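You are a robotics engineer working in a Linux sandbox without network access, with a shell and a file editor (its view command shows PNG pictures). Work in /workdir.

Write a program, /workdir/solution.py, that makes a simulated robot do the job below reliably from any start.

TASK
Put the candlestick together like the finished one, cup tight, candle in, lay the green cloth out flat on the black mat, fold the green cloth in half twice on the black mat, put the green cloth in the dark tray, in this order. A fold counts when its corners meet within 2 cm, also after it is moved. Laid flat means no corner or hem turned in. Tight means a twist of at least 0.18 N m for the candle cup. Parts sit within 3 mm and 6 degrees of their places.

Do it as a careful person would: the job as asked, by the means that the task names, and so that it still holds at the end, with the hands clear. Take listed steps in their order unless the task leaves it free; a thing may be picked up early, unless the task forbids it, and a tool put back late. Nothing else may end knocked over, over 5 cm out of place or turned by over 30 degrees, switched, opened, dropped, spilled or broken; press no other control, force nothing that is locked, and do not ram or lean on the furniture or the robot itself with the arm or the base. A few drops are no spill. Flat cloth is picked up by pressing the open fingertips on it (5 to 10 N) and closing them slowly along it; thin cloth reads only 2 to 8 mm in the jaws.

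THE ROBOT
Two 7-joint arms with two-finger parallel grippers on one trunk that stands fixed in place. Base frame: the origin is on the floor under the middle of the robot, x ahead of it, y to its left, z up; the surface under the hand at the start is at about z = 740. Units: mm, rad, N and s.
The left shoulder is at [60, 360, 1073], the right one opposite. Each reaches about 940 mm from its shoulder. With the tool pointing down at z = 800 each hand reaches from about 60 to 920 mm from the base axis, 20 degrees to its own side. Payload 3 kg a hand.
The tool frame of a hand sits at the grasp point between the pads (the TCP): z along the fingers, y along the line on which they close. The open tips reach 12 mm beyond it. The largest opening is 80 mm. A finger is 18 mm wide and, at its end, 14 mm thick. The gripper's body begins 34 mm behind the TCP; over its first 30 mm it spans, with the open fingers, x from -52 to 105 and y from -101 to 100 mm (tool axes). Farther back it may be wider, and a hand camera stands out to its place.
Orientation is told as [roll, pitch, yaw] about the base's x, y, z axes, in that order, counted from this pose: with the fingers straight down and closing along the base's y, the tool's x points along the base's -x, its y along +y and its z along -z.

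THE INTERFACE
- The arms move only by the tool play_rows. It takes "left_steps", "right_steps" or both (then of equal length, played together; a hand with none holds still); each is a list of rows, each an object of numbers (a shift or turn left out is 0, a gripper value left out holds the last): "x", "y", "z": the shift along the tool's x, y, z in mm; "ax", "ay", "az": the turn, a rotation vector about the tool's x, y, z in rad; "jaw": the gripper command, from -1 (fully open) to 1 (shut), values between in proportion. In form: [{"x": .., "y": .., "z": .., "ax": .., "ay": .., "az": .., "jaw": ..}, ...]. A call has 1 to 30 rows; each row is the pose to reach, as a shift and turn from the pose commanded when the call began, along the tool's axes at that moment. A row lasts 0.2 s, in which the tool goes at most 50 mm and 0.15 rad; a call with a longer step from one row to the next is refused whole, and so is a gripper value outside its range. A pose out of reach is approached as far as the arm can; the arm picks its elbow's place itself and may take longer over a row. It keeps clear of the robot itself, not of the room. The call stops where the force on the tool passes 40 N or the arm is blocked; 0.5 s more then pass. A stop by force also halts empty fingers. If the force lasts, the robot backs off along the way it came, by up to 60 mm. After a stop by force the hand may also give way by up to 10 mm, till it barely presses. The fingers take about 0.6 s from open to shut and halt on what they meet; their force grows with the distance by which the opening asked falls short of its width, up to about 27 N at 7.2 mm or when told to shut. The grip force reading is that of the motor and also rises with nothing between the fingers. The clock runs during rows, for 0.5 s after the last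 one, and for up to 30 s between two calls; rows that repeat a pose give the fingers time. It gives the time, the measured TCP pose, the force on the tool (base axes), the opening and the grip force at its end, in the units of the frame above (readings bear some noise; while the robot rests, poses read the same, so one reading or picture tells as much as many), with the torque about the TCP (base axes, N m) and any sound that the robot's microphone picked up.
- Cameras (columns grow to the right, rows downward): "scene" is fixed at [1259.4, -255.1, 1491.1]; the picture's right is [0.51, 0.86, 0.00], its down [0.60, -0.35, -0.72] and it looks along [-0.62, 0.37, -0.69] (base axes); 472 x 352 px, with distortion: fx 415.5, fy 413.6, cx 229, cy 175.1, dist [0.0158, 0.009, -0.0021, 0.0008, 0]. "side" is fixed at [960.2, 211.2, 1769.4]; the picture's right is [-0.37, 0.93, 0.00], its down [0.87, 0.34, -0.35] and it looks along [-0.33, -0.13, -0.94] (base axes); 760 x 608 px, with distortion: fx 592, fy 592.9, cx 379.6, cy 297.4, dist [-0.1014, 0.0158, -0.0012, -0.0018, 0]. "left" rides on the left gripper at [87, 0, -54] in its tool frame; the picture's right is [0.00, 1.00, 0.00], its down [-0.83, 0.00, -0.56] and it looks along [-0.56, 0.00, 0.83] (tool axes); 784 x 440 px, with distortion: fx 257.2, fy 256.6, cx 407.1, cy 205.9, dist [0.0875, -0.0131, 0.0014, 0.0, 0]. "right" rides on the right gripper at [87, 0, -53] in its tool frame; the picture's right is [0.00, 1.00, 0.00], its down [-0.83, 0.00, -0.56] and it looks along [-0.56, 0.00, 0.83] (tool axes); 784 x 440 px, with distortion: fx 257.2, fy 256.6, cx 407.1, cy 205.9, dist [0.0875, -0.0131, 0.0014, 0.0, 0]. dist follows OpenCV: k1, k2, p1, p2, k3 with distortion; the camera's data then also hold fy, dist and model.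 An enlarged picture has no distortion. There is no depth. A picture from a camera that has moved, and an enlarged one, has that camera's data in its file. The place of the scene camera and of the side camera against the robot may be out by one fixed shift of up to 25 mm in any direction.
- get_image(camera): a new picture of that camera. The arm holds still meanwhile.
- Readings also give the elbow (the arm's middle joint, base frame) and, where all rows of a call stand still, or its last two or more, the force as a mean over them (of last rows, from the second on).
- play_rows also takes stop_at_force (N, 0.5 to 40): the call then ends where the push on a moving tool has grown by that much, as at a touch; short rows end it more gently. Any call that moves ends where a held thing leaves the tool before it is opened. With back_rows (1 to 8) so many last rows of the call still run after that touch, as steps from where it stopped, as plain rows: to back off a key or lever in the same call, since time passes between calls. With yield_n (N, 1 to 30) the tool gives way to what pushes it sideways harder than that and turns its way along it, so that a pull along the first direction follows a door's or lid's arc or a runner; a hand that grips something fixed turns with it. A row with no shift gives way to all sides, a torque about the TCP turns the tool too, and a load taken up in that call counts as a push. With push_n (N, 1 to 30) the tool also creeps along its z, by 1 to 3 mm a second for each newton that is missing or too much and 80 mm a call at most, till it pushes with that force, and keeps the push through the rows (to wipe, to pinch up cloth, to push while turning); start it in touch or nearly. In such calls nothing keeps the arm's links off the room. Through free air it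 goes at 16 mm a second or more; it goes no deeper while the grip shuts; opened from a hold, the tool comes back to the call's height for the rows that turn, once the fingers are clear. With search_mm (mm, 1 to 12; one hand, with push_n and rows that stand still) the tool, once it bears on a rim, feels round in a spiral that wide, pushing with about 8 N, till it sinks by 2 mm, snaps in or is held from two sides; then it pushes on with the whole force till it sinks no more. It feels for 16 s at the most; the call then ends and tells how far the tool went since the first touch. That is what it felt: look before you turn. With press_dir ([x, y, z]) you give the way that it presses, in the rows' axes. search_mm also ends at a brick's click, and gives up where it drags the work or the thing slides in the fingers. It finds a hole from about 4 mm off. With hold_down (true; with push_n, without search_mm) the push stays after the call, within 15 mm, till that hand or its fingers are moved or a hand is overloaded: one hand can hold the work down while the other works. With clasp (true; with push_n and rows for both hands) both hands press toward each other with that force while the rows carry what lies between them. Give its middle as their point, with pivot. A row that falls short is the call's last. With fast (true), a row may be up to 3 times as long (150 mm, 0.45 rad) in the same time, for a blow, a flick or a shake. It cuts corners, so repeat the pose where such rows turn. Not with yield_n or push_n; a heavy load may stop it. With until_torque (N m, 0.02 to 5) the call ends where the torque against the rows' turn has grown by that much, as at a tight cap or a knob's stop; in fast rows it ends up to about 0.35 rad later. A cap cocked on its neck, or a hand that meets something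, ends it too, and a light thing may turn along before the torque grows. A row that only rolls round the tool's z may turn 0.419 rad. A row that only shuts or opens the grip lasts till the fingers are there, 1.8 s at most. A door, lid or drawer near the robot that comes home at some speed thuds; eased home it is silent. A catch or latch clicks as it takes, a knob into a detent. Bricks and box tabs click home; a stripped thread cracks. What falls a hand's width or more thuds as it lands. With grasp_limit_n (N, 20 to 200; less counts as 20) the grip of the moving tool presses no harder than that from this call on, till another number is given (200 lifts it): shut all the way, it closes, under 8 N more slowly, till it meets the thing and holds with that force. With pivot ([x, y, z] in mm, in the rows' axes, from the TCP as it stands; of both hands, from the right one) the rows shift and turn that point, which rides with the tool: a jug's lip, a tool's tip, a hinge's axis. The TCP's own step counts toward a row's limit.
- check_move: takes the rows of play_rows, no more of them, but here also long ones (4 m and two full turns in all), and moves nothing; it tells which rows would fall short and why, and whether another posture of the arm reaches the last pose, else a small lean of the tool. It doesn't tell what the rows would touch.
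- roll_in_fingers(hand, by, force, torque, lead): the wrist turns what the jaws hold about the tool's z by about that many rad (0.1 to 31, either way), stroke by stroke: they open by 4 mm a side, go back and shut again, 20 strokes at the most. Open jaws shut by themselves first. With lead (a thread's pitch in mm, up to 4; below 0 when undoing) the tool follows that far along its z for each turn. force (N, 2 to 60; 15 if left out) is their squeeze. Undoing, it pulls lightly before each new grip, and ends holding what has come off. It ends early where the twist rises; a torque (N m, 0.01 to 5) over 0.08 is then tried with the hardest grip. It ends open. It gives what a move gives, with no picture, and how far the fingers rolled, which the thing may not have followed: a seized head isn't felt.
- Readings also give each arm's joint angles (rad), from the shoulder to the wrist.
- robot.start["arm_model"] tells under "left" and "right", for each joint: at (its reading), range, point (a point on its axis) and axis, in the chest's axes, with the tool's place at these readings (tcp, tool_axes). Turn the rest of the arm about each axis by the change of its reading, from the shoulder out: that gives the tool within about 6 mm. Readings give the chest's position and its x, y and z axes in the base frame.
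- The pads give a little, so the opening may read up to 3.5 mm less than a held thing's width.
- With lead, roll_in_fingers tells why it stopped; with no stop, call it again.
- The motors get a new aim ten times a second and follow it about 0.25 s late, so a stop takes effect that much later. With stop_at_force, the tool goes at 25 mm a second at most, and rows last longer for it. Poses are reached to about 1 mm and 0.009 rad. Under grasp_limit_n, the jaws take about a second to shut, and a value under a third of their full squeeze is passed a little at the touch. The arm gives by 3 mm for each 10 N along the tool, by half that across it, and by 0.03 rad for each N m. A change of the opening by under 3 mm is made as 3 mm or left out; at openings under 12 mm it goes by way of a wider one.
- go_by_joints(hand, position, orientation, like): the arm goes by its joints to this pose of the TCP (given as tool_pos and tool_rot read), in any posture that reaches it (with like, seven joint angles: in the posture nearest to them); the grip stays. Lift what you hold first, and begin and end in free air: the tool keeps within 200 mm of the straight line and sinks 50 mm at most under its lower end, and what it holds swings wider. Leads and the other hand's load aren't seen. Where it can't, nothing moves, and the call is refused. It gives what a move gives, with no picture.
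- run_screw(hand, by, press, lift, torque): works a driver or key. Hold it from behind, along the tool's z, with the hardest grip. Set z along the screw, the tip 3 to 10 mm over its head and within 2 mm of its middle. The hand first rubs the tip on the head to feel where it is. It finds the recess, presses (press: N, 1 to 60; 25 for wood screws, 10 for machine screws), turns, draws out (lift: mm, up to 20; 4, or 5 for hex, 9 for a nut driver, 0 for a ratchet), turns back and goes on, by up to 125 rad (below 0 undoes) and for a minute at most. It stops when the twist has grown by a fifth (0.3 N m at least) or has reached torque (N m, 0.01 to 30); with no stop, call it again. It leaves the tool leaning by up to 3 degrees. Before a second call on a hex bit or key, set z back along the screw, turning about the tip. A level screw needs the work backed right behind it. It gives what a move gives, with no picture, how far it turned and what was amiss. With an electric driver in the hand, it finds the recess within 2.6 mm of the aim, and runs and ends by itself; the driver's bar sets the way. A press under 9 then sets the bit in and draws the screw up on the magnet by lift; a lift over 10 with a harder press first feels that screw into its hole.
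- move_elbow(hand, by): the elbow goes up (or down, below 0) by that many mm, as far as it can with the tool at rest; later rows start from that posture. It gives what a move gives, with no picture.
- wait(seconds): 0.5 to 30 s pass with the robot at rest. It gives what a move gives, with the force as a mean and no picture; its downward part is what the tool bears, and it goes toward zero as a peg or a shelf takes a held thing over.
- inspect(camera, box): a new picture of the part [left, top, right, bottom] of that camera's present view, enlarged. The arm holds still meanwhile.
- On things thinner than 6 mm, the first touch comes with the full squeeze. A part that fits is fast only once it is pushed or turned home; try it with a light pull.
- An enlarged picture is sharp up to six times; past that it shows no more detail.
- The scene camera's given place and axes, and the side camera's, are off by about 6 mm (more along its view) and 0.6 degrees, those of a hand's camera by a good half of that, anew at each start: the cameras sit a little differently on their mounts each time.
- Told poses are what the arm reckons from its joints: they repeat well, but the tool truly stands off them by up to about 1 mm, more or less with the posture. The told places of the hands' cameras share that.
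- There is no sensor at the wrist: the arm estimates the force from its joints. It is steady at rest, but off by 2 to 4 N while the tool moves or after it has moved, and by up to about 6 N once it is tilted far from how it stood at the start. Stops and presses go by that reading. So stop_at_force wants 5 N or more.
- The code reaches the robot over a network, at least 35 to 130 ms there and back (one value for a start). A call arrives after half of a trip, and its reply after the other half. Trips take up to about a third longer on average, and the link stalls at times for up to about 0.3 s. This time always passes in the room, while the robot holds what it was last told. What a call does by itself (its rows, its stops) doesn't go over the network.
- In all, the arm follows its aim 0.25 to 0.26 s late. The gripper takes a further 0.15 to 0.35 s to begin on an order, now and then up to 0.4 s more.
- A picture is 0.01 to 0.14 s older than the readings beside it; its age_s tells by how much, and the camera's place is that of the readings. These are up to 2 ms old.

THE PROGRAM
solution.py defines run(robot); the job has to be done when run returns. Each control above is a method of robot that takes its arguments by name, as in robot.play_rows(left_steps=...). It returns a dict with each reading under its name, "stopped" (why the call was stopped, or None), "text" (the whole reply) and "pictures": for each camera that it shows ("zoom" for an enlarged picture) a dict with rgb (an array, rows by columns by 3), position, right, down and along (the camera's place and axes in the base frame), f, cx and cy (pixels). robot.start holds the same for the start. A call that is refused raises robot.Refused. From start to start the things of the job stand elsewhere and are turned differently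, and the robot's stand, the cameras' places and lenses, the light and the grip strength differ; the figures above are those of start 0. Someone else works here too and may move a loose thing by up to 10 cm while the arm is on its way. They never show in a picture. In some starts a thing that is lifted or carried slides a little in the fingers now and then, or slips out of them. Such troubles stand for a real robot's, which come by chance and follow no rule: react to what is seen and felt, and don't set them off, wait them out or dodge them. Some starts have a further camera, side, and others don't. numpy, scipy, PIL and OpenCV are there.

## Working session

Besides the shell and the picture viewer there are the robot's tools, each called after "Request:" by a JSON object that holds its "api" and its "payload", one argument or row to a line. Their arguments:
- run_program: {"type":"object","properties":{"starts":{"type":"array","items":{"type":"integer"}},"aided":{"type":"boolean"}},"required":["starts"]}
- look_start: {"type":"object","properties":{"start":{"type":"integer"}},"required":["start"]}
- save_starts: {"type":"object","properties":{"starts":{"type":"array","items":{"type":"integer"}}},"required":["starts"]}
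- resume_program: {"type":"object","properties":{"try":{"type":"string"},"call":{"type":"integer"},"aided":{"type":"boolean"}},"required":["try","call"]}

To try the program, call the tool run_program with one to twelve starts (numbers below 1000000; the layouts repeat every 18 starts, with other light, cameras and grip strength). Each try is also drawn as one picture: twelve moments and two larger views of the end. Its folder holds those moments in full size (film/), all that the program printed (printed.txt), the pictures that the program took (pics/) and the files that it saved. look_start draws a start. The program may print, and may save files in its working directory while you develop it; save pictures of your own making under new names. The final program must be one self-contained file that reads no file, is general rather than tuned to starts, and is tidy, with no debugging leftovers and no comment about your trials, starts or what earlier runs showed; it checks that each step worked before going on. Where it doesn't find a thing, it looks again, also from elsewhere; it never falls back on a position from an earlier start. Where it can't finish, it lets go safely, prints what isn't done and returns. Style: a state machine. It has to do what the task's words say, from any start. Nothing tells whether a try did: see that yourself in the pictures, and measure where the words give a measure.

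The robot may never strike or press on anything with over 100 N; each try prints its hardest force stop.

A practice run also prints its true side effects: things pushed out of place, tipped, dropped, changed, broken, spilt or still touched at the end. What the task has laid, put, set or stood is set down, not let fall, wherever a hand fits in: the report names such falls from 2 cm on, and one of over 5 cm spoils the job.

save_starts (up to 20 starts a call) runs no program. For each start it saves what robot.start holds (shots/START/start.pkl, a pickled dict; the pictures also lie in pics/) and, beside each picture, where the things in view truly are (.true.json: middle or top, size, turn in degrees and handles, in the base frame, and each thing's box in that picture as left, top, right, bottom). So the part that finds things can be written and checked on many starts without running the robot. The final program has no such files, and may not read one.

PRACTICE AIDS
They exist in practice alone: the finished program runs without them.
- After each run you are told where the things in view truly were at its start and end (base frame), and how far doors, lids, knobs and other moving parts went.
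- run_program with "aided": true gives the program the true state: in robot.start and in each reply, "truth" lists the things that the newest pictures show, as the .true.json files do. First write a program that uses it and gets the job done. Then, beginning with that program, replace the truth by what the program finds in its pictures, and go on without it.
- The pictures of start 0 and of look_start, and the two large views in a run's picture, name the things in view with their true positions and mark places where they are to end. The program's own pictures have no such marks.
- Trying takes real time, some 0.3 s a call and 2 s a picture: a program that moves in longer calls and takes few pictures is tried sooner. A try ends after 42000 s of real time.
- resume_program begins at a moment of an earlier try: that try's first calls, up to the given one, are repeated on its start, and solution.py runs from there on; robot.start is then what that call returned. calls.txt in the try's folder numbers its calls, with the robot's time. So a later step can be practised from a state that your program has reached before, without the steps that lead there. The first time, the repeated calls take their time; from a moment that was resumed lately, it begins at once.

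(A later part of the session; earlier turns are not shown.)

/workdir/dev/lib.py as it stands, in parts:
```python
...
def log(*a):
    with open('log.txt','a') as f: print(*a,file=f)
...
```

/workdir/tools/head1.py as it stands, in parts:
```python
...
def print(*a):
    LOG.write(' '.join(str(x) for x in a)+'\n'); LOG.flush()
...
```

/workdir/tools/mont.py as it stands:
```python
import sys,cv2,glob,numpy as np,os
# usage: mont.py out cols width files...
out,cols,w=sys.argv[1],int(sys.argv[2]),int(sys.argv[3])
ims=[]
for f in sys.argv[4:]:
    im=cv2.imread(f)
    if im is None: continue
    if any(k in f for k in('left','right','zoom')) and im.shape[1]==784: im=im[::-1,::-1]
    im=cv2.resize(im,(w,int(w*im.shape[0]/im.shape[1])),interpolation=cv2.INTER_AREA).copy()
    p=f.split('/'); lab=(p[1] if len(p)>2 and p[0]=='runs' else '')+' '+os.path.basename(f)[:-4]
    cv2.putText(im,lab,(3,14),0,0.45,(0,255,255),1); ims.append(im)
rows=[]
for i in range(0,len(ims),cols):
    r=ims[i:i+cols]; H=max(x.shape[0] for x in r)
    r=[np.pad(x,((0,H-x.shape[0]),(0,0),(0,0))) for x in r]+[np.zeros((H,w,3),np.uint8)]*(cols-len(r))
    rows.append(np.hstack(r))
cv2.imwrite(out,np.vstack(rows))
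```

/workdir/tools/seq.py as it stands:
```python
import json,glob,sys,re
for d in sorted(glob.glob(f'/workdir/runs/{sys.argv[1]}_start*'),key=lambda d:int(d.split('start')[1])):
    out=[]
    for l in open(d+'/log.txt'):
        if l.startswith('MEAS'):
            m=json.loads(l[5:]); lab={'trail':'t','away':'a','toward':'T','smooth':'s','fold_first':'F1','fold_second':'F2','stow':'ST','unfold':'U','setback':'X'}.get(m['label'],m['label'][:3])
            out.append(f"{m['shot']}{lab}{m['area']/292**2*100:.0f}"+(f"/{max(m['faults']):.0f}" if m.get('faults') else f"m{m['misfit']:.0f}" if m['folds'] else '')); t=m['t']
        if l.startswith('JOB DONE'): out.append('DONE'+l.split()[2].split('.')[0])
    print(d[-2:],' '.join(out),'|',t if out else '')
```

```bash
cd /workdir; python tools/seq.py 048; ls runs/048_start83 | head -50; grep -n "SETBACK" runs/048_start*/log.txt
```

```text
72 1jud20 2t30 3a61 4T100/9 5s101/7 6F152m10 7F227m4 8ST27m8 | 702.4
73 1jud20 2t31 3a35 4t41 5a74 6T97/15 7s97/18 8a93/25 9s93/24 10T99/17 11s101/17 12a102/8 13F151m5 14F227m8 15ST27m5 | 985.3
74 1jud20 2t32 3a64 4T100/11 5s101/9 6F153m9 7F227m7 8ST27m11 | 735.7
75 1jud20 2t38 3a76 4T96/31 5a101/9 6T98/17 7s100/15 8a98/40 9T101/8 10F152m7 11F227m5 12U27 13t32 14t31 15t28 16a100/13 17T95/37 18a92/50 19T94/30 20s97/27 21a100/12 22T95/24 23s96/16 24a97/16 25T94/21 26s96/22 27a87 28T96/19 29s97/18 30a98/17 31s98/15 32T96/22 33s97/22 34a98/18 35T96/13 36s96/12 37a88 38T98/20 39s98/20 40a101/24 41T97/13 42s98/15 43a100/13 44T98/14 45s99/11 46F155m12 47F239m95 48U31 49X30 50a43 51t41 52a58 53a73 54a79 55t29 56a38 57t36 58T83 59a101/16 60a100/13 61s102/19 62F153m24 | 3094.6
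76 1jud20 2t31 3a68 4T99/12 5s101/4 6F152m8 7F227m4 8ST27m12 | 682.2
77 1jud20 2t25 3t33 4a54 5X51 6t31 7t34 8a50 9a75 10T98/13 11s98/14 12a101/7 13T99/10 14s101/7 15a99/6 16F152m6 17F227m4 18ST27m5 | 1123.3
78 1jud20 2t31 3a39 4T71 5a100/10 6s102/7 7F151m5 8F227m7 9ST27m8 | 706.9
79 1jud20 2t32 3a74 4T98/16 5s100/10 6F151m9 7F227m5 8ST27m10 | 746.0
80 1jud20 2t34 3a51 4a52 5a74 6T97/12 7s97/15 8a99/24 9s99/7 10T99/10 11s99/11 12F152m9 13F231m17 14U25 15t21 16t35 17a45 18a67 19a91/39 20s92/31 21t34 22a36 23t33 24a83 25T95/19 26s96/20 27a96/28 28s98/12 29F152m3 30F226m5 31ST26m7 | 1695.9
81 1jud20 2t34 3a50 4T97/15 5a101/6 6F152m6 7F227m8 8ST27m9 | 735.4
82 1jud20 2t31 3a54 4a101/27 5T100/23 6s103/5 7F152m10 8F228m14 9U37 10a39 11t35 12a40 13a36 14a40 15a27 16t29 17a30 18t37 19a52 20X52 21a74 22T96/31 23a100/15 24T101/24 25s101/24 26a103/6 27F152m7 28F226m7 29s26m6 30ST27m12 | 1649.5
83 1jud20 2t35 3a67 4X92/48 5X42 6X42 7a61 8t35 9a52 10t39 11a55 12t30 13a40 14X38 15a68 16a96/37 17T97/14 18s97/17 19a99/11 20s99/8 21F151m7 22F227m12 23U33 24a78 25T96/34 26s97/30 27a99/9 28s99/10 29F151m9 30F226m10 31U28 32t38 33a46 34X88 35T99/10 36s99/8 37F151m6 38F226m9 39U25 40t36 41a71 42T98/17 43s99/15 44a99/14 45s100/11 46T97/24 47s99/24 48a100/11 49s100/8 50F152m5 51F228m30 52ST26m32 | 2541.8
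calls.txt
film
film.png
log.txt
pics
printed.txt
solution.py
top_01.png
top_02.png
top_03.png
top_04.png
top_05.png
top_06.png
top_07.png
top_08.png
top_09.png
top_10.png
top_11.png
top_12.png
top_13.png
top_14.png
top_15.png
top_16.png
top_17.png
top_18.png
top_19.png
top_20.png
top_21.png
top_22.png
top_23.png
top_24.png
top_25.png
top_26.png
top_27.png
top_28.png
top_29.png
top_30.png
top_31.png
top_32.png
top_33.png
top_34.png
top_35.png
top_36.png
top_37.png
top_38.png
top_39.png
top_40.png
top_41.png
top_42.png
top_43.png
runs/048_start72/log.txt:40:SETBACK stand_foot the foot is not where it was 
runs/048_start74/log.txt:158:SETBACK thread_part the collar is not where it was 
runs/048_start75/log.txt:1856:SETBACK spread the hands were stopped while they carried the cloth 
runs/048_start77/log.txt:84:SETBACK thread_part the ball slipped out of the fingers 
runs/048_start77/log.txt:173:SETBACK thread_part the collar slipped out of the fingers 
runs/048_start77/log.txt:551:SETBACK spread the fingers closed on nothing 
runs/048_start80/log.txt:186:SETBACK thread_part the drip pan is not where it was 
runs/048_start81/log.txt:44:SETBACK stand_foot the foot is not where it was 
runs/048_start82/log.txt:76:SETBACK thread_part the ball is not where it was 
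runs/048_start82/log.txt:1005:SETBACK spread the way down to the cloth was blocked 
runs/048_start83/log.txt:62:SETBACK stand_foot the foot is not where it was 
runs/048_start83/log.txt:534:SETBACK spread the hands were stopped while they carried the cloth 
runs/048_start83/log.txt:568:SETBACK spread the hands were stopped while they carried the cloth 
runs/048_start83/log.txt:602:SETBACK spread the fingers closed on nothing 
runs/048_start83/log.txt:840:SETBACK spread the fingers closed on nothing 
runs/048_start83/log.txt:1436:SETBACK spread the hands were stopped while they carried the cloth 
```

```bash
cd /workdir; sed -n 490,610p runs/048_start83/log.txt | cut -c1-260
```

```text
  #328 play_rows {'push_n': 7.0, 'grasp_limit_n': 200.0} t=460.4 rt=1159 |l n7 [854.3, 184.0, 758.5] [0.0, -0.152, -0.745] F[0.1, 0.5, 7.3] T[-0.48, 0.06, 0.04] w3.7 g8.5 J[0.18, 1.31, 0.05] |r n7 [672.5, 37.6, 756.9] [0.005, -0.007, 0.377] F[-1.4, 1.3, 6.1] T
  #329 play_rows {} t=461.2 rt=1163 |l n1 [854.3, 184.0, 758.5] [0.0, -0.152, -0.745] F[0.1, 0.5, 7.2] T[-0.47, 0.06, 0.04] w3.7 g8.4 J[0.18, 1.31, 0.05] |r n1 [672.5, 37.6, 756.9] [0.005, -0.007, 0.377] F[-1.5, 1.3, 6.2] T[-0.14, -0.12, -0.01] w3.2 g4.7 J[1.0
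  #330 play_rows {} t=462.7 rt=1170 |l n2 [853.4, 185.2, 778.3] [0.0, -0.147, -0.746] F[1.8, 1.7, -2.1] T[-0.36, -0.01, -0.01] w3.2 g7.3 J[0.18, 1.25, 0.05] |r n2 [672.1, 36.8, 777.6] [0.003, -0.002, 0.377] F[0.4, 1.6, -0.6] T[-0.28, 0.15, -0.08] w2.1 g33.8 J[
closed {'left': (3.2, 7.3), 'right': (2.1, 33.8)}
pinched {'left': (3.2, array([852.3, 185.9]), array([-0.7, -0.7]), -0.7), 'right': (2.1, array([671.9,  36.7]), array([-0.4,  0.9]), 0.4)}
  #331 play_rows {} t=466.4 rt=1191 |l n12 [660.9, 191.8, 1071.4] [0.0, 0.0, 0.134] F[2.0, 1.6, -0.4] T[-0.22, 0.01, 0.1] w3.2 g7.1 J[0.29, 0.23, -0.02] |r n12 [660.2, -34.4, 1072.4] [0.004, 0.002, 1.253] F[0.2, -0.1, -0.4] T[-0.05, 0.16, 0.03] w1.8 g33.8 J[1.
> stretch 660.2162911654225 264.0
  #332 play_rows {'stop_at_force': 5.0} t=468.8 rt=1204 |l n15 [660.7, 224.3, 1071.8] [-0.004, -0.002, 0.134] F[0.4, -1.9, -0.2] T[-0.18, 0.04, 0.17] w3.2 g7.7 J[0.25, 0.2, -0.04] |r n15 [659.5, -53.3, 1072.2] [0.004, 0.0, 1.257] F[-0.9, 4.1, -1.0] T[0.09, -0.
span 272
  #333 play_rows {} t=470.6 rt=1213 |l n6 [501.5, 214.0, 1070.8] [-0.002, -0.003, 0.136] F[1.7, -1.1, -1.7] T[-0.29, 0.11, 0.03] w3.2 g7.5 J[0.3, -0.25, 0.02] |r n6 [502.5, -59.6, 1072.2] [-0.004, 0.0, 1.258] F[-0.7, 3.3, -0.2] T[-0.07, 0.15, -0.25] w1.8 g34.3
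  #334 play_rows {} t=474.8 rt=1237 |l n18 [860.2, 214.6, 768.1] [-0.041, -0.114, 0.135] F[1.7, -1.0, 0.3] T[-0.1, 0.08, 0.09] w3.2 g7.2 J[0.18, 1.29, 0.0] |r n18 [862.3, -58.9, 769.4] [-0.321, -0.237, 1.305] F[-1.5, 1.6, 0.0] T[0.13, 0.04, -0.23] w1.8 g33.6 J
  #335 play_rows {} t=475.5 rt=1241 |l n1 [861.5, 214.4, 762.7] [-0.041, -0.115, 0.135] F[0.9, -0.1, 0.4] T[-0.18, 0.08, 0.13] w3.2 g7.4 J[0.18, 1.32, 0.0] |r n1 [862.8, -59.1, 771.8] [-0.323, -0.239, 1.306] F[-0.2, 2.3, -1.0] T[0.12, 0.04, -0.35] w1.8 g33.7 J
  #336 play_rows {} t=477.4 rt=1249 |l n1 [860.2, 214.9, 762.5] [-0.041, -0.115, 0.135] F[1.3, 2.2, -2.2] T[-0.1, 0.01, 0.08] w32.2 g0.0 J[0.18, 1.3, 0.0] |r n1 [862.8, -59.3, 771.5] [-0.321, -0.239, 1.297] F[-0.3, 1.1, -0.9] T[0.03, -0.04, -0.22] w32.0 g0.0 J
  #337 play_rows {} t=479.6 rt=1257 |l n8 [904.6, 214.4, 821.4] [-0.129, -0.403, 0.162] F[2.5, 1.2, -3.4] T[-0.11, -0.23, -0.07] w32.2 g0.1 J[0.17, 1.19, -0.0] |r n8 [891.3, -59.0, 842.5] [-0.609, -0.422, 1.391] F[-1.1, 0.2, -0.9] T[0.1, -0.18, -0.24] w32.0 g0
  #338 play_rows {} t=481.6 rt=1261 |l n7 [904.8, 214.4, 1059.5] [-0.129, -0.401, 0.162] F[2.0, 2.3, -2.2] T[-0.16, -0.05, 0.08] w32.2 g0.0 J[0.18, 0.9, -0.0] |r n7 [890.5, -59.3, 1060.4] [-0.607, -0.42, 1.389] F[-0.6, 0.2, -1.0] T[0.23, -0.06, -0.22] w32.0 g0
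STATE judge_open_cloth t 481.6 rt 1261
> look right 430.0
  #339 play_rows {} t=484.9 rt=1265 |l n10 [530.4, 398.7, 1061.1] [-0.004, -0.004, 0.134] F[2.0, 2.1, -1.6] T[-0.14, 0.15, 0.19] w32.2 g0.0 J[0.0, -0.22, -0.08]
  #340 play_rows {} t=487.5 rt=1268 |r n10 [685.9, 87.8, 1056.6] [0.004, 0.405, -3.136] F[0.9, -0.2, 0.0] T[0.05, 0.34, -0.22] w79.8 g0.0 J[0.97, 0.58, -0.4]
  #341 inspect {'camera': 'right', 'box': [152, 0, 654, 281]} t=487.5 rt=1269
  #342 play_rows {} t=488.7 rt=1271 |r n2 [701.8, 100.1, 1126.3] [0.003, 0.4, -3.137] F[-0.3, 1.0, 0.3] T[-0.22, -0.13, -0.16] w79.8 g0.0 J[0.91, 0.64, -0.37]
  #343 get_image {'camera': 'right'} t=488.7 rt=1272
away area 0.67 truth None None
RECT 3 343 [849.  112.8] [282.1 292.8] -0.62 0.691 top None
MEAS {"label": "away", "n": 343, "shot": 3, "t": 488.7, "folds": 0, "sides": [281.8, 274.9, 247.9, 287.0], "gaps": [3.4, -1.1, 94.2, 4.0], "area": 57072, "pts": [[649.0, 76.9], [887.5, -73.2], [1049.0, 149.3], [843.6, 288.0]], "misfit": 150.8, "faults": null, 
STATE spread t 488.7 rt 1272
  #344 check_move {} t=488.7 rt=1274 >> every row is in reach
> pinch
  #345 play_rows {} t=492.6 rt=1278 |r n12 [686.9, 98.8, 1060.6] [-0.012, -0.028, 0.927] F[-0.9, 1.9, 0.5] T[-0.3, 0.11, -0.09] w43.7 g0.1 J[0.89, 0.92, -0.56]
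  #346 play_rows {} t=497.3 rt=1285 |l n13 [784.4, 213.3, 1059.8] [-0.002, 0.0, -2.37] F[1.5, 1.1, 0.3] T[0.03, 0.05, -0.03] w44.4 g0.0 J[2.71, -1.02, -1.9]
  #347 play_rows {} t=500.3 rt=1289 |l n8 [783.8, 214.0, 768.0] [0.0, 0.0, -2.37] F[-0.7, 0.7, -0.5] T[0.21, -0.28, 0.24] w44.4 g0.0 J[2.7, -1.36, -2.1] |r n8 [687.4, 98.5, 768.2] [0.002, -0.005, 0.927] F[-0.4, 0.5, -0.4] T[-0.11, -0.11, -0.18] w43.7 g0.1 J[0.
> close_on 25.0
  #348 play_rows {} t=501.1 rt=1291 |l n1 [783.6, 213.7, 759.8] [0.0, 0.0, -2.37] F[1.9, 2.2, -0.2] T[0.11, 0.08, 0.33] w44.4 g0.1 J[2.71, -1.38, -2.1] |r n1 [687.2, 99.0, 759.5] [0.002, -0.005, 0.927] F[-1.4, 0.5, 0.3] T[0.12, -0.23, -0.02] w43.7 g0.0 J[0.89,
  #349 play_rows {'push_n': 7.0, 'grasp_limit_n': 200.0} t=513.5 rt=1337 |l n7 [784.8, 213.2, 755.3] [0.002, 0.005, -2.374] F[0.8, 0.3, 6.8] T[0.01, 0.26, 0.11] w3.2 g7.7 J[2.72, -1.39, -2.11] |r n7 [688.5, 99.7, 755.5] [-0.008, -0.005, 0.924] F[-1.7, 0.7, 6.4
  #350 play_rows {} t=514.2 rt=1340 |l n1 [784.8, 213.2, 755.3] [0.002, 0.005, -2.374] F[0.7, 0.2, 6.8] T[0.02, 0.26, 0.1] w3.2 g7.7 J[2.72, -1.39, -2.11] |r n1 [688.5, 99.7, 755.5] [-0.008, -0.005, 0.924] F[-1.7, 0.5, 6.2] T[-0.15, -0.1, -0.21] w3.0 g7.0 J[0.
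  #351 play_rows {} t=515.5 rt=1346 |l n2 [784.2, 213.6, 776.3] [-0.002, 0.005, -2.372] F[0.9, 0.1, -1.9] T[0.09, 0.01, -0.12] w3.0 g7.1 J[2.7, -1.35, -2.09] |r n2 [687.2, 99.0, 775.1] [-0.005, -0.002, 0.922] F[0.3, 0.5, -0.1] T[-0.13, 0.01, -0.11] w2.8 g6.5 J
closed {'left': (3.0, 7.1), 'right': (2.8, 6.5)}
pinched {'left': (3.0, array([784.3, 213.2]), array([ 0.7, -0.7]), -2.4), 'right': (2.8, array([687.2,  98.6]), array([ 0.8, -0.6]), 0.9)}
  #352 play_rows {} t=518.8 rt=1365 |l n10 [660.6, 150.6, 1072.3] [0.003, -0.005, -1.672] F[0.9, 2.5, -0.7] T[-0.25, -0.09, -0.01] w3.0 g7.2 J[2.4, -0.95, -1.59] |r n10 [662.0, 5.9, 1072.9] [0.007, -0.003, 1.626] F[0.2, -0.5, -0.4] T[0.06, -0.05, -0.1] w2.8 g7
> stretch 660.2162911654225 240.0
  #353 play_rows {'stop_at_force': 5.0} t=520.1 rt=1372 |l n19 [661.4, 158.9, 1071.6] [0.003, -0.005, -1.67] F[1.6, 0.5, -0.3] T[-0.05, 0.12, 0.1] w3.0 g7.4 J[2.38, -0.95, -1.59] |r n19 [662.2, -0.1, 1072.5] [0.007, -0.003, 1.626] F[0.2, 0.5, -1.5] T[-0.15, 0.
span 153
  #354 play_rows {} t=522.6 rt=1382 |l n6 [500.0, 152.4, 1073.4] [-0.003, 0.0, -1.672] F[2.4, 0.7, -0.4] T[-0.07, 0.11, 0.08] w3.0 g7.0 J[1.99, -0.94, -1.25] |r n6 [500.7, 0.7, 1072.2] [-0.005, 0.003, 1.634] F[0.9, 0.3, -0.9] T[-0.14, 0.03, -0.19] w2.8 g6.7 J[
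  #355 play_rows {} t=527.2 rt=1404 |l n20 [809.8, 154.4, 784.4] [-0.002, 0.0, -1.67] F[2.0, 1.3, -1.7] T[-0.13, 0.16, 0.11] w3.0 g6.6 J[2.86, -1.72, -1.54] |r n20 [822.3, 0.9, 782.1] [-0.279, -0.112, 1.649] F[-0.7, 0.8, -1.2] T[-0.06, 0.18, -0.19] w2.8 g7.5 J
SETBACK spread the hands were stopped while they carried the cloth 
STATE put_cloth_down t 527.2 rt 1404
  #356 play_rows {} t=528.3 rt=1411 |l n2 [809.1, 155.6, 769.3] [-0.002, 0.0, -1.67] F[0.6, 0.7, -0.1] T[-0.05, -0.03, 0.2] w3.0 g7.3 J[2.86, -1.74, -1.55] |r n2 [822.1, 2.1, 778.6] [-0.281, -0.112, 1.649] F[0.7, 0.5, -1.6] T[-0.03, 0.06, -0.07] w2.8 g7.1 J[0.
  #357 play_rows {} t=530.0 rt=1420 |l n1 [809.1, 155.7, 769.3] [-0.002, 0.0, -1.67] F[0.6, 0.8, -0.1] T[-0.05, -0.03, 0.21] w32.2 g0.1 J[2.86, -1.74, -1.55] |r n1 [822.1, 2.0, 778.7] [-0.281, -0.112, 1.649] F[0.8, 0.5, -1.5] T[-0.03, 0.07, -0.08] w31.7 g0.0 J
  #358 play_rows {} t=531.8 rt=1426 |l n5 [810.0, 154.4, 824.5] [-0.003, 0.0, -1.67] F[1.3, 1.7, -1.1] T[-0.33, 0.08, 0.1] w32.2 g0.0 J[2.85, -1.56, -1.71] |r n5 [821.9, 1.4, 833.5] [-0.281, -0.112, 1.649] F[-1.2, 0.8, -0.5] T[-0.09, -0.1, -0.22] w31.7 g0.1 J[
  #359 play_rows {} t=533.5 rt=1428 |l n7 [805.7, 156.1, 989.5] [-0.003, 0.0, -1.67] F[1.4, 0.7, 0.2] T[0.0, 0.01, 0.06] w32.2 g0.1 J[2.86, -1.34, -1.62] |r n7 [815.8, -1.8, 1026.3] [-0.279, -0.112, 1.649] F[-0.2, 0.6, -0.5] T[-0.04, -0.05, -0.18] w31.7 g0.1 J
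  #360 play_rows {} t=534.5 rt=1430 |l n2 [805.0, 157.6, 998.2] [0.003, -0.002, -1.667] F[0.9, 0.9, -0.7] T[-0.09, -0.15, -0.01] w32.2 g0.0 J[2.86, -1.33, -1.61] |r n2 [815.6, -0.9, 1040.3] [-0.281, -0.112, 1.649] F[1.0, 0.5, 0.0] T[-0.18, 0.08, -0.16] w31.7 g
  #361 play_rows {} t=537.3 rt=1433 |l n10 [528.5, 399.1, 1060.9] [0.002, 0.003, -1.665] F[2.0, 1.0, -0.5] T[-0.13, 0.21, -0.02] w32.2 g0.1 J[1.6, -1.37, -1.17] |r n10 [529.5, -300.3, 1061.5] [-0.002, 0.0, 1.63] F[-0.3, -1.6, 0.6] T[0.23, 0.07, -0.08] w31.7 g0
STATE judge_open_cloth t 537.3 rt 1433
> look right 430.0
  #362 play_rows {} t=540.4 rt=1439 |r n12 [685.6, 90.2, 1055.3] [0.005, 0.396, 3.138] F[-0.7, 0.5, 0.1] T[-0.16, 0.06, -0.11] w79.8 g0.1 J[1.0, 0.6, -0.43]
  #363 inspect {'camera': 'right', 'box': [152, 0, 653, 281]} t=540.4 rt=1440
setback area 0.92 truth None None
RECT 4 363 [709.5 105. ] [299.6 284.7] 0.01 0.919 top None
MEAS {"label": "setback", "n": 363, "shot": 4, "t": 540.4, "folds": 0, "sides": [279.5, 250.3, 265.6, 277.7], "gaps": [4.5, -5.8, 5.9, -0.0], "area": 78380, "pts": [[566.2, -37.5], [845.6, -35.7], [829.0, 214.1], [564.7, 240.2]], "misfit": 41.7, "faults": [19.
STATE spread t 540.4 rt 1440
  #364 check_move {} t=540.4 rt=1445 >> every row is in reach
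> pinch
  #365 play_rows {} t=544.5 rt=1451 |r n10 [581.4, 4.4, 1060.4] [0.002, 0.002, 1.585] F[-0.9, -0.2, -0.5] T[0.03, 0.01, 0.03] w43.7 g0.1 J[1.22, 0.35, -0.7]
  #366 play_rows {} t=546.1 rt=1453 |l n5 [579.5, 201.8, 1060.5] [-0.007, 0.005, -1.54] F[1.1, 0.5, 0.0] T[-0.14, 0.01, -0.01] w44.2 g0.1 J[2.11, -1.2, -1.31]
  #367 play_rows {} t=548.4 rt=1459 |l n8 [579.5, 201.6, 768.4] [0.0, 0.0, -1.541] F[0.4, -0.1, -0.9] T[0.03, 0.05, 0.06] w44.2 g0.1 J[2.19, -1.42, -1.86] |r n8 [582.0, 5.0, 767.9] [0.004, 0.003, 1.586] F[-0.3, 0.7, -1.6] T[-0.3, 0.14, -0.12] w43.7 g0.0 J[1.04
> close_on 25.0
  #368 play_rows {} t=549.1 rt=1462 |l n1 [579.6, 202.0, 759.4] [0.002, 0.0, -1.541] F[2.8, 0.9, -0.4] T[-0.06, 0.31, 0.07] w44.2 g0.1 J[2.19, -1.43, -1.87] |r n1 [582.2, 4.5, 759.4] [0.004, 0.003, 1.586] F[-0.8, -0.6, -0.9] T[-0.05, -0.18, -0.07] w43.7 g0.0 J
  #369 play_rows {'push_n': 7.0, 'grasp_limit_n': 200.0} t=556.5 rt=1517 |l n7 [579.1, 201.1, 755.7] [0.007, -0.005, -1.543] F[-0.3, 0.8, 5.9] T[-0.03, 0.04, 0.11] w3.2 g4.4 J[2.19, -1.43, -1.88] |r n7 [582.8, 6.1, 755.7] [-0.007, -0.002, 1.585] F[-3.2, -0.1, 
  #370 play_rows {} t=557.3 rt=1522 |l n1 [579.1, 201.1, 755.7] [0.007, -0.005, -1.543] F[-0.2, 0.9, 5.8] T[-0.04, 0.04, 0.12] w3.2 g4.7 J[2.19, -1.43, -1.88] |r n1 [582.8, 6.1, 755.7] [-0.007, -0.002, 1.585] F[-3.2, -0.1, 8.0] T[-0.05, -0.13, 0.0] w2.5 g6.9 J
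  #371 play_rows {} t=558.2 rt=1530 |l n2 [579.3, 202.4, 777.4] [0.003, -0.003, -1.541] F[0.4, 0.6, -0.1] T[0.04, -0.02, 0.0] w3.0 g3.6 J[2.18, -1.4, -1.84] |r n2 [582.4, 4.1, 775.8] [-0.003, 0.002, 1.585] F[0.3, -0.3, 0.0] T[0.03, 0.15, -0.09] w2.5 g6.9 J[1.0
closed {'left': (3.0, 3.6), 'right': (2.5, 6.9)}
pinched {'left': (3.0, array([579.4, 202.3]), array([1., 0.]), -1.5), 'right': (2.5, array([581.7,   5. ]), array([1., 0.]), 1.6)}
  #372 play_rows {} t=560.6 rt=1549 |l n9 [661.4, 171.3, 1072.5] [-0.005, 0.0, -1.55] F[2.8, 1.7, 0.1] T[-0.11, 0.33, 0.29] w3.0 g3.8 J[2.37, -1.15, -1.44] |r n9 [660.1, -16.2, 1072.2] [0.0, -0.004, 1.569] F[-1.3, 0.7, -0.6] T[0.01, -0.16, -0.08] w2.5 g7.2 J[1
> stretch 660.2162911654225 216.0
  #373 play_rows {'stop_at_force': 5.0} t=562.1 rt=1561 |l n11 [661.6, 185.1, 1071.8] [-0.004, 0.0, -1.55] F[2.4, 0.3, -1.1] T[-0.01, 0.28, 0.38] w3.0 g3.9 J[2.34, -1.15, -1.44] |r n11 [659.9, -31.2, 1072.1] [0.0, -0.004, 1.569] F[-1.7, 0.6, -1.9] T[0.05, 0.01
span 210
  #374 play_rows {} t=565.3 rt=1583 |l n9 [914.7, 183.8, 1035.1] [0.498, -0.101, -1.586] F[1.5, 1.0, -2.0] T[0.09, -0.04, 0.07] w3.0 g3.6 J[2.85, -1.41, -1.57] |r n9 [926.5, -25.6, 1032.9] [-0.886, -0.288, 1.709] F[-1.5, 1.5, -0.8] T[0.07, 0.04, -0.47] w2.3 g6
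  #375 play_rows {} t=566.9 rt=1591 |l n14 [911.1, 184.0, 1015.7] [0.458, -0.098, -1.574] F[1.2, 0.3, -1.0] T[0.25, 0.02, 0.05] w3.0 g3.2 J[2.85, -1.42, -1.58] |r n14 [917.5, -27.1, 1009.0] [-0.779, -0.26, 1.679] F[-0.8, 0.6, 0.3] T[0.1, 0.16, -0.18] w2.3 g6.1
SETBACK spread the hands were stopped while they carried the cloth 
STATE put_cloth_down t 566.9 rt 1591
  #376 play_rows {} t=568.2 rt=1597 |l n3 [911.0, 183.7, 945.7] [0.458, -0.098, -1.574] F[-0.2, 1.1, -1.6] T[0.08, -0.29, 0.14] w3.0 g4.3 J[2.82, -1.5, -1.64] |r n3 [918.2, -27.8, 939.6] [-0.779, -0.26, 1.679] F[0.1, 0.9, -1.6] T[0.02, -0.14, -0.08] w2.3 g6.3 
  #377 play_rows {} t=571.2 rt=1612 |l n8 [688.1, 195.1, 945.1] [0.456, -0.098, -1.574] F[1.3, -0.3, -0.9] T[0.02, -0.02, 0.1] w3.0 g3.7 J[2.14, -1.32, -1.62] |r n8 [693.7, -17.7, 939.9] [-0.777, -0.261, 1.681] F[-1.0, 1.4, 0.5] T[-0.09, 0.02, -0.24] w2.3 g6.7
  #378 play_rows {} t=575.3 rt=1639 |l n14 [687.6, 195.0, 782.2] [0.458, -0.098, -1.574] F[0.6, 0.5, -1.6] T[0.1, -0.13, -0.07] w3.0 g3.7 J[2.24, -1.44, -1.92] |r n14 [693.6, -16.4, 799.8] [-0.777, -0.261, 1.681] F[-0.3, -0.5, -1.4] T[0.15, 0.03, -0.16] w2.3 g
  #379 play_rows {} t=576.7 rt=1647 |l n1 [687.6, 195.1, 782.2] [0.458, -0.098, -1.574] F[0.6, 0.6, -1.6] T[0.11, -0.13, -0.08] w32.0 g0.1 J[2.24, -1.44, -1.92] |r n1 [693.6, -16.4, 799.8] [-0.777, -0.261, 1.681] F[-0.3, -0.6, -1.4] T[0.14, 0.04, -0.16] w32.2 
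  #380 play_rows {} t=578.2 rt=1655 |l n5 [687.8, 194.8, 837.0] [0.456, -0.098, -1.574] F[2.5, 2.0, -2.0] T[0.02, 0.2, -0.01] w32.0 g0.1 J[2.21, -1.36, -1.84] |r n5 [692.5, -17.1, 853.5] [-0.775, -0.262, 1.681] F[-1.6, 1.5, -1.6] T[0.14, -0.2, -0.28] w32.2 g0.
  #381 play_rows {} t=581.0 rt=1661 |l n7 [687.5, 196.2, 1060.7] [0.458, -0.098, -1.574] F[3.0, 0.8, -0.6] T[0.04, -0.02, -0.13] w32.0 g0.0 J[2.11, -1.18, -1.44] |r n7 [692.8, -17.2, 1060.9] [-0.777, -0.262, 1.681] F[0.0, 0.8, -3.2] T[0.28, -0.21, -0.09] w32.2
  #382 play_rows {} t=583.6 rt=1666 |l n8 [531.1, 401.0, 1060.0] [0.004, 0.002, -1.558] F[1.0, -0.3, 0.8] T[0.27, -0.05, 0.24] w32.0 g0.0 J[1.54, -1.25, -1.2] |r n8 [529.7, -301.0, 1060.5] [-0.004, -0.004, 1.58] F[0.1, 0.1, -1.5] T[0.03, 0.13, 0.21] w32.2 g0.0
  #383 play_rows {} t=584.7 rt=1668 |r n3 [489.9, -301.3, 1150.1] [-0.005, -0.002, 1.58] F[0.7, -0.3, -1.2] T[-0.05, 0.11, -0.18] w32.2 g0.0 J[2.33, 0.59, -2.36]
  #384 go_by_joints {'hand': 'right', 'position': [489.9, -301.3, 1150.1], 'orientation': [-0.005, -0.002, 1.58], 'like': [0.0, 0.0, 0.0, 2.26, 0.419, 1.344, -1.805]} t=589.6 rt=1677
  #385 play_rows {} t=590.8 rt=1679 |r n3 [530.7, -300.0, 1061.1] [-0.003, 0.003, 1.579] F[-0.9, 0.1, -0.1] T[-0.06, -0.05, -0.21] w32.2 g0.0 J[0.08, -0.21, 0.05]
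STATE judge_open_cloth t 590.8 rt 1679
> look right 430.0
  #386 play_rows {} t=594.5 rt=1685 |r n12 [686.9, 87.7, 1057.7] [0.0, 0.403, -3.14] F[0.0, 2.0, -1.8] T[-0.11, -0.01, -0.17] w80.0 g0.1 J[0.5, 0.57, 0.22]
  #387 inspect {'camera': 'right', 'box': [153, 0, 654, 281]} t=594.5 rt=1686
setback area 0.42 truth None None
RECT 5 387 [736.4  70.3] [141.6 301.7] -0.05 0.829 top None
MEAS {"label": "setback", "n": 387, "shot": 5, "t": 594.5, "folds": 0, "sides": [104.1, 286.4, 146.6, 300.7], "gaps": [1.3, -6.9, 2.6, 15.1], "area": 35424, "pts": [[682.2, -74.8], [786.4, -75.4], [816.0, 209.4], [670.4, 225.7]], "misfit": 187.9, "faults": nul
STATE spread t 594.5 rt 1686
  #388 check_move {} t=594.5 rt=1688 >> every row is in reach
> pinch
  #389 play_rows {} t=597.9 rt=1692 |r n9 [776.4, -43.7, 1061.1] [-0.044, -0.021, 1.555] F[-0.1, 2.3, 0.7] T[-0.29, -0.03, -0.17] w43.9 g0.1 J[0.39, 0.88, 0.06]
  #390 play_rows {} t=600.2 rt=1697 |l n8 [796.6, 170.9, 1059.4] [-0.002, -0.002, -1.667] F[0.2, 1.2, -1.5] T[-0.14, 0.01, 0.17] w43.9 g0.0 J[2.86, -1.18, -1.72]
  #391 play_rows {} t=603.2 rt=1706 |l n8 [795.5, 171.7, 767.9] [0.0, -0.002, -1.665] F[1.8, 2.0, -0.3] T[-0.35, 0.18, 0.03] w43.9 g0.0 J[2.78, -1.54, -1.88] |r n8 [776.6, -42.1, 769.2] [0.0, 0.0, 1.557] F[-0.4, -0.8, -0.8] T[0.06, 0.08, -0.03] w43.9 g0.0 J[0.
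> close_on 25.0
  #392 play_rows {} t=604.8 rt=1717 |l n1 [796.0, 172.0, 759.4] [0.0, -0.002, -1.665] F[1.1, 1.4, 0.8] T[-0.28, 0.11, 0.01] w43.9 g0.1 J[2.79, -1.55, -1.89] |r n1 [776.4, -42.2, 758.5] [0.0, 0.0, 1.557] F[-0.2, -1.2, 0.3] T[-0.01, 0.2, 0.07] w43.9 g0.1 J[0.38,
  #393 play_rows {'push_n': 7.0, 'grasp_limit_n': 200.0} t=613.2 rt=1773 |l n7 [796.7, 171.4, 755.3] [-0.002, -0.004, -1.662] F[1.1, 0.1, 7.1] T[-0.21, 0.08, -0.11] w2.8 g10.6 J[2.8, -1.56, -1.9] |r n7 [776.5, -41.5, 757.8] [-0.003, 0.0, 1.56] F[0.2, 0.5, 7.2]
  #394 play_rows {} t=614.0 rt=1779 |l n1 [796.7, 171.4, 755.3] [-0.002, -0.004, -1.662] F[1.0, 0.1, 7.1] T[-0.21, 0.08, -0.12] w2.8 g10.6 J[2.8, -1.56, -1.9] |r n1 [776.5, -41.5, 757.8] [-0.003, 0.0, 1.56] F[0.2, 0.5, 7.1] T[-0.14, 0.24, 0.02] w0.0 g26.3 J[0.
  #395 play_rows {} t=615.1 rt=1788 |l n2 [796.1, 171.2, 776.3] [-0.003, -0.002, -1.662] F[1.6, 0.7, -1.4] T[-0.14, 0.15, 0.04] w2.8 g10.2 J[2.78, -1.52, -1.88] |r n2 [775.7, -42.2, 778.5] [-0.002, 0.001, 1.56] F[0.4, -1.0, -1.0] T[0.24, 0.11, -0.23] w0.0 g26.
  #396 play_rows {} t=616.1 rt=1795 |l n2 [796.3, 171.9, 759.0] [-0.003, -0.002, -1.662] F[1.4, 1.1, -1.2] T[-0.14, 0.12, 0.23] w2.8 g10.5 J[2.79, -1.55, -1.89] |r n2 [775.9, -42.2, 758.5] [-0.002, 0.001, 1.56] F[-0.6, -0.2, -0.2] T[-0.02, 0.1, -0.03] w0.0 g26
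  #397 play_rows {} t=617.5 rt=1806 |l n1 [796.3, 172.1, 759.1] [-0.004, -0.002, -1.667] F[1.7, 1.0, -0.5] T[-0.2, 0.19, 0.23] w55.9 g0.1 J[2.79, -1.55, -1.89] |r n1 [776.1, -42.1, 758.5] [-0.002, 0.001, 1.56] F[-0.4, -0.6, 0.5] T[-0.08, 0.01, -0.12] w56.4 g0.
  #398 play_rows {} t=619.2 rt=1816 |l n5 [795.8, 171.3, 814.0] [-0.004, -0.002, -1.667] F[1.8, 0.3, 0.1] T[-0.05, 0.03, -0.02] w55.9 g0.0 J[2.76, -1.47, -1.85] |r n5 [775.6, -42.1, 813.3] [-0.002, 0.001, 1.56] F[0.2, -0.1, 0.1] T[-0.03, -0.12, 0.03] w56.4 g0.
  #399 play_rows {} t=621.3 rt=1820 |l n7 [795.6, 170.2, 1060.8] [-0.004, -0.002, -1.667] F[0.6, 1.6, 0.8] T[-0.02, 0.02, 0.13] w55.9 g0.0 J[2.86, -1.18, -1.71] |r n7 [762.1, -48.4, 1060.3] [-0.002, 0.001, 1.56] F[-1.4, -0.7, -0.6] T[0.01, 0.08, -0.18] w56.4 g
SETBACK spread the fingers closed on nothing 
STATE put_cloth_down t 621.3 rt 1820
  #400 play_rows {} t=624.3 rt=1826 |l n8 [530.3, 398.4, 1060.2] [0.003, 0.0, -1.667] F[0.2, 1.3, -1.2] T[-0.3, -0.03, -0.01] w55.9 g0.0 J[1.55, -1.26, -1.2] |r n8 [531.3, -300.2, 1060.4] [-0.002, 0.003, 1.561] F[-1.9, 0.5, -0.3] T[-0.06, -0.11, -0.08] w56.4 g
STATE judge_open_cloth t 624.3 rt 1826
> look right 430.0
  #401 play_rows {} t=627.4 rt=1832 |r n12 [686.6, 90.9, 1056.3] [0.004, 0.396, -3.14] F[0.9, 0.5, -2.3] T[-0.1, 0.1, -0.02] w80.0 g0.1 J[0.57, 0.57, 0.13]
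  #402 inspect {'camera': 'right', 'box': [154, 0, 655, 280]} t=627.4 rt=1833
setback area 0.42 truth None None
RECT 6 402 [737.3  69.7] [155.3 299.2] -0.12 0.777 top None
```

```bash
cd /workdir; python tools/mont.py /tmp/m1.png 4 400 runs/048_start83/top_0{3,4,5,6}.png runs/048_start83/top_{21,22,29,30,37,38,50,51}.png; cat runs/048_start83/printed.txt | tail -20
```

```text
STAND_FOOT: the foot is not where it was
SPREAD: the hands were stopped while they carried the cloth
SPREAD: the hands were stopped while they carried the cloth
SPREAD: the fingers closed on nothing
SPREAD: the fingers closed on nothing
SPREAD: the hands were stopped while they carried the cloth
Not done as asked: fold the green cloth twice.
```

```bash
cd /workdir; cat > tools/joints.py <<'E'
import glob,re,sys,json
for d in sorted(glob.glob(f'/workdir/runs/{sys.argv[1]}_start*'),key=lambda d:int(d.split('start')[1])):
    J={'l':None,'r':None}; out=[]; was={'l':False,'r':False}; st=''
    for l in open(d+'/log.txt'):
        if l.startswith('STATE'): st=l.split()[1]
        if 'go_by_joints' in l: out.append('UNW'+l.split("'hand': '")[1][0])
        for h,j in re.findall(r'\|([lr]) n\d+ .*?J(\[.*?\])',l):
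            j=json.loads(j); bad=j[1]<-0.7
            if bad and not was[h]: out.append(f"{h}{l.split()[0]}:{st}:{J[h]}->{j}")
            if was[h] and not bad: out.append(f"{h}ok{l.split()[0]}")
            was[h]=bad; J[h]=j
    print(d[-2:],*out)
E
python tools/joints.py 048 | cut -c1-1500
```

```text
72 UNWr
73 l#444:spread:[-1.74, -0.61, 1.79]->[-2.04, -0.98, 2.27] lok#449 l#451:spread:[-1.8, -0.61, 1.83]->[-2.59, -1.2, 2.19] lok#456 UNWl UNWr
74
75 UNWl UNWr UNWl UNWr UNWr l#1058:spread:[-1.67, -0.63, 1.6]->[-2.06, -0.96, 2.22] lok#1063 l#1065:spread:[-1.86, -0.64, 1.72]->[-1.1, -0.75, 1.09] lok#1071 l#1072:spread:[-1.7, -0.62, 1.26]->[-1.55, -0.72, 0.97] UNWl lok#1074 UNWl UNWr UNWl l#1369:spread:[-1.6, -0.37, 1.9]->[-1.99, -0.84, 2.41] lok#1374 l#1375:spread:[-1.55, -0.4, 1.91]->[-2.61, -1.28, 2.33] lok#1380 UNWl UNWl
76
77 UNWr
78 UNWl
79 UNWr
80 UNWr UNWl r#841:judge_open_cloth:[-0.93, -0.38, 0.98]->[-1.78, -0.81, 2.14] rok#843 UNWr l#849:fold_first:[-1.05, -0.35, 0.92]->[-2.26, -0.85, 2.06] lok#856 l#857:fold_first:[-1.22, -0.52, 1.57]->[-2.23, -1.1, 2.29] lok#862 UNWl UNWr
81
82 UNWr UNWl UNWr
83 l#346:spread:[0.0, -0.22, -0.08]->[2.71, -1.02, -1.9] UNWr lok#405 UNWl UNWr UNWr l#936:spread:[-0.53, -0.24, 0.43]->[2.85, -1.2, -1.71] UNWl lok#954 UNWl r#1172:judge_open_cloth:[-0.92, -0.39, 0.98]->[-1.79, -0.82, 2.15] rok#1174 UNWr UNWr
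```

```bash
cd /workdir; for k in 72 73 74 75 76 77 78 79 80 81 82 83; do awk -v k=$k '/^STATE fold_second/{f=1} f&&/^> nip/{n=1;next} n&&/play_rows/{n++; if(n<=4) print k, $0} n>4{n=0} /^STATE judge_packet/{f=0}' runs/048_start$k/log.txt | cut -c1-250 | head -12; done | head -80; awk '/^STATE fold_second/{f=1} f{print} /^STATE stow/{exit}' runs/048_start72/log.txt | cut -c1-330
```

```text
STATE fold_second t 599.9 rt 1618
  #394 play_rows {} t=602.6 rt=1622 |l n8 [529.9, 401.0, 1060.4] [-0.002, 0.002, 3.136] F[-1.4, -0.8, 1.0] T[0.0, -0.11, -0.03] w79.8 g0.2 J[-0.19, -0.22, 0.1]
  #395 play_rows {} t=605.9 rt=1628 |r n9 [542.2, -61.0, 1060.8] [-0.002, 0.003, -0.009] F[0.2, -0.3, -1.5] T[-0.16, -0.02, 0.03] w35.8 g0.0 J[0.29, 0.07, 0.27]
  #396 play_rows {} t=608.3 rt=1632 |r n9 [541.4, 89.6, 798.1] [0.0, -0.522, -0.009] F[1.2, -1.3, -1.2] T[0.11, 0.15, 0.2] w35.8 g0.3 J[0.75, 0.68, -0.0]
  #397 play_rows {} t=610.6 rt=1636 |l n9 [736.8, 88.2, 1060.1] [-0.005, 0.0, 3.138] F[0.4, -0.3, 2.9] T[-0.08, 0.04, -0.04] w45.8 g0.1 J[0.18, 0.63, 0.3]
  #398 play_rows {} t=613.0 rt=1642 |l n8 [736.1, 87.7, 767.8] [0.004, -0.003, 3.136] F[-1.1, -0.7, 1.9] T[0.09, -0.03, -0.02] w45.8 g0.1 J[0.19, 1.0, 0.25]
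> close_on 12.0
  #399 play_rows {} t=613.7 rt=1645 |l n1 [736.4, 87.4, 758.9] [0.004, -0.003, 3.136] F[-0.6, -0.3, 2.4] T[-0.01, 0.05, -0.01] w45.8 g0.0 J[0.19, 1.02, 0.25]
  #400 play_rows {'push_n': 7.0, 'grasp_limit_n': 200.0} t=621.1 rt=1695 |l n7 [737.1, 87.4, 756.2] [0.002, 0.003, 3.136] F[-1.0, -0.3, 7.2] T[0.16, -0.01, -0.02] w4.8 g6.8 J[0.2, 1.02, 0.25]
  #401 play_rows {} t=621.9 rt=1701 |l n1 [737.1, 87.4, 756.2] [0.002, 0.003, 3.136] F[-1.0, -0.2, 7.2] T[0.15, -0.01, -0.02] w4.8 g6.5 J[0.2, 1.02, 0.25]
  #402 play_rows {} t=622.6 rt=1705 |l n1 [736.5, 87.7, 764.1] [0.002, 0.0, 3.136] F[-0.4, -1.3, -0.1] T[0.05, 0.02, -0.03] w4.8 g6.4 J[0.19, 1.0, 0.25]
closed {'left': (4.8, 6.4)}
  #403 play_rows {} t=623.8 rt=1713 |l n3 [736.5, 88.6, 797.6] [0.0, -0.101, 3.131] F[0.8, 1.0, 1.3] T[-0.08, 0.03, -0.04] w4.8 g6.8 J[0.17, 1.0, 0.29]
  #404 check_move {} t=623.8 rt=1713 >> every row is in reach
  #405 play_rows {} t=625.4 rt=1722 |r n5 [636.7, 88.7, 800.1] [0.002, -0.518, -0.007] F[0.0, -0.5, -1.0] T[-0.08, 0.02, 0.27] w35.8 g0.0 J[0.61, 0.83, 0.06]
  #406 play_rows {} t=627.0 rt=1731 |r n5 [636.9, 88.5, 762.9] [0.002, -0.522, -0.007] F[1.9, -0.4, -1.0] T[-0.01, 0.18, 0.13] w35.8 g0.1 J[0.64, 0.91, 0.02]
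  #407 play_rows {} t=629.7 rt=1749 |r n4 [636.7, 88.6, 763.0] [0.002, -0.52, -0.009] F[1.8, -1.7, -0.2] T[0.04, 0.11, 0.19] w3.8 g24.9 J[0.64, 0.91, 0.02]
  #408 play_rows {} t=630.5 rt=1754 |r n1 [636.7, 88.6, 763.1] [0.002, -0.52, -0.009] F[1.7, -1.4, -0.4] T[0.02, 0.09, 0.17] w3.8 g25.1 J[0.64, 0.91, 0.02]
  #409 play_rows {} t=633.2 rt=1780 |l n8 [740.6, 88.4, 922.9] [0.0, -0.103, 3.131] F[-2.4, -0.5, 2.8] T[0.05, 0.05, -0.1] w4.8 g6.7 J[-0.04, 0.91, 0.64] |r n8 [633.7, 88.9, 920.8] [0.002, -0.519, -0.008] F[3.6, -1.0, -2.5] T[0.08, 0.1, 0.22] w3.8 g25.0 J[0.56, 0.59, 0.14]
  #410 play_rows {} t=638.0 rt=1817 |l n20 [499.6, 161.7, 927.9] [-0.005, -0.038, -1.575] F[-0.5, -2.0, 1.3] T[0.04, 0.0, -0.1] w4.8 g6.5 J[-0.28, 0.04, 0.69] |r n20 [498.8, 54.9, 927.4] [0.0, -0.262, 1.574] F[0.3, 0.8, -1.3] T[0.03, 0.13, 0.03] w3.8 g24.9 J[-0.34, 0.61, 1.09]
  #411 check_move {} t=638.0 rt=1818 >> every row is in reach
  #412 play_rows {} t=642.5 rt=1859 |l n19 [736.0, 162.3, 774.7] [-0.007, -0.039, -1.574] F[-1.6, -3.3, 1.6] T[-0.04, -0.2, 0.05] w4.8 g6.9 J[-0.04, 0.93, 0.38] |r n19 [734.8, 54.7, 773.8] [0.002, -0.262, 1.573] F[0.1, 1.7, -0.9] T[0.01, 0.13, 0.13] w3.8 g25.7 J[0.08, 1.31, 0.76]
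  #413 play_rows {} t=643.2 rt=1866 |l n1 [735.9, 162.4, 769.8] [-0.006, -0.038, -1.575] F[0.4, -2.4, 2.7] T[-0.03, 0.0, 0.03] w4.8 g6.6 J[-0.04, 0.94, 0.38] |r n1 [735.1, 55.3, 771.9] [0.002, -0.262, 1.574] F[1.6, 3.1, 0.0] T[-0.15, 0.12, 0.13] w3.8 g24.7 J[0.09, 1.32, 0.76]
  #414 play_rows {} t=645.4 rt=1880 |l n8 [757.0, 163.1, 769.9] [0.002, -0.042, -1.574] F[0.0, -1.1, 1.7] T[0.06, 0.12, -0.05] w35.8 g0.1 J[-0.02, 1.0, 0.37] |r n8 [756.3, 54.1, 770.5] [-0.004, -0.261, 1.574] F[0.6, -1.3, -0.7] T[0.09, 0.1, 0.09] w35.8 g0.0 J[0.15, 1.4, 0.75]
  #415 play_rows {} t=647.1 rt=1884 |l n5 [762.6, 163.1, 824.6] [0.002, -0.042, -1.573] F[-1.4, -0.9, 0.2] T[0.11, -0.08, -0.11] w35.8 g0.1 J[-0.04, 0.91, 0.4] |r n5 [763.3, 54.3, 826.3] [-0.004, -0.26, 1.572] F[0.9, -0.3, 0.1] T[-0.04, 0.25, 0.2] w35.8 g0.2 J[0.14, 1.32, 0.76]
  #416 play_rows {} t=649.1 rt=1887 |l n7 [762.6, 161.9, 1060.6] [0.002, -0.042, -1.574] F[-0.1, -0.7, 0.9] T[0.08, 0.07, 0.01] w35.8 g0.0 J[-0.05, 0.65, 0.47] |r n7 [748.4, 46.1, 1060.0] [-0.004, -0.26, 1.572] F[-1.3, -2.2, -2.2] T[0.18, 0.01, -0.01] w35.8 g0.1 J[0.11, 1.01, 0.87]
STATE judge_packet t 649.1 rt 1887
> look left 290.0
  #417 play_rows {} t=651.9 rt=1892 |r n10 [529.5, -298.9, 1061.5] [-0.003, -0.002, 1.571] F[1.3, 0.8, -2.8] T[-0.13, 0.23, 0.08] w35.8 g0.1 J[-1.85, 0.47, 2.07]
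  #418 play_rows {} t=654.5 rt=1896 |l n10 [624.8, 104.7, 1056.5] [-0.005, 0.401, 3.142] F[-0.5, -0.6, 1.5] T[-0.08, 0.0, 0.02] w79.8 g0.1 J[-0.37, 0.12, 0.83]
  #419 inspect {'camera': 'left', 'box': [220, 21, 603, 236]} t=654.5 rt=1897
fold_second area 0.27 truth None None
RECT 7 419 [690.5  91.8] [154.7 152.9] 0.07 0.967 top None
  #420 play_rows {} t=657.2 rt=1902 |l n8 [715.2, 120.2, 917.1] [-0.003, 0.002, -2.279] F[0.1, -1.3, 1.6] T[0.12, 0.01, -0.06] w79.8 g0.0 J[-0.15, 0.73, 0.63]
  #421 inspect {'camera': 'left', 'box': [301, 183, 519, 305]} t=657.2 rt=1903
STANDING 2.2
MEAS {"label": "fold_second", "n": 421, "shot": 7, "t": 657.2, "folds": 2, "sides": [151.7, 148.1, 150.7, 150.8], "gaps": [1.3, -0.0, -0.7, 2.7], "area": 22868, "pts": [[620.0, 12.5], [771.3, 23.3], [758.8, 170.8], [608.4, 162.9]], "misfit": 4.3, "faults": null, "corners": null, "open": null}
  #422 play_rows {} t=659.6 rt=1907 |l n4 [715.7, 120.3, 1059.4] [-0.002, 0.003, -2.279] F[0.3, -0.9, 2.2] T[0.07, 0.1, 0.13] w79.8 g0.0 J[-0.16, 0.58, 0.69]
  #423 play_rows {} t=661.8 rt=1910 |l n8 [529.9, 400.4, 1059.0] [0.003, 0.002, -2.281] F[-0.2, -1.6, 2.1] T[0.16, -0.02, -0.05] w79.8 g0.1 J[-0.69, -0.26, 0.57]
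  #424 play_rows {} t=663.0 rt=1912 |r n3 [490.2, -298.8, 1151.2] [-0.002, 0.0, 1.569] F[3.4, -0.7, 1.3] T[0.0, 0.4, 0.08] w35.8 g0.1 J[-1.96, 0.64, 2.31]
  #425 go_by_joints {'hand': 'right', 'position': [490.2, -298.8, 1151.2], 'orientation': [-0.002, 0.0, 1.569], 'like': [0.0, 0.0, 0.0, 2.248, -0.468, 1.375, -1.023]} t=668.3 rt=1920
  #426 play_rows {} t=669.5 rt=1922 |r n3 [529.2, -299.6, 1060.2] [0.004, -0.005, 1.569] F[1.5, -0.3, -0.5] T[-0.06, 0.25, 0.01] w35.8 g0.2 J[0.35, -0.21, -0.21]
STATE stow t 669.5 rt 1922
```

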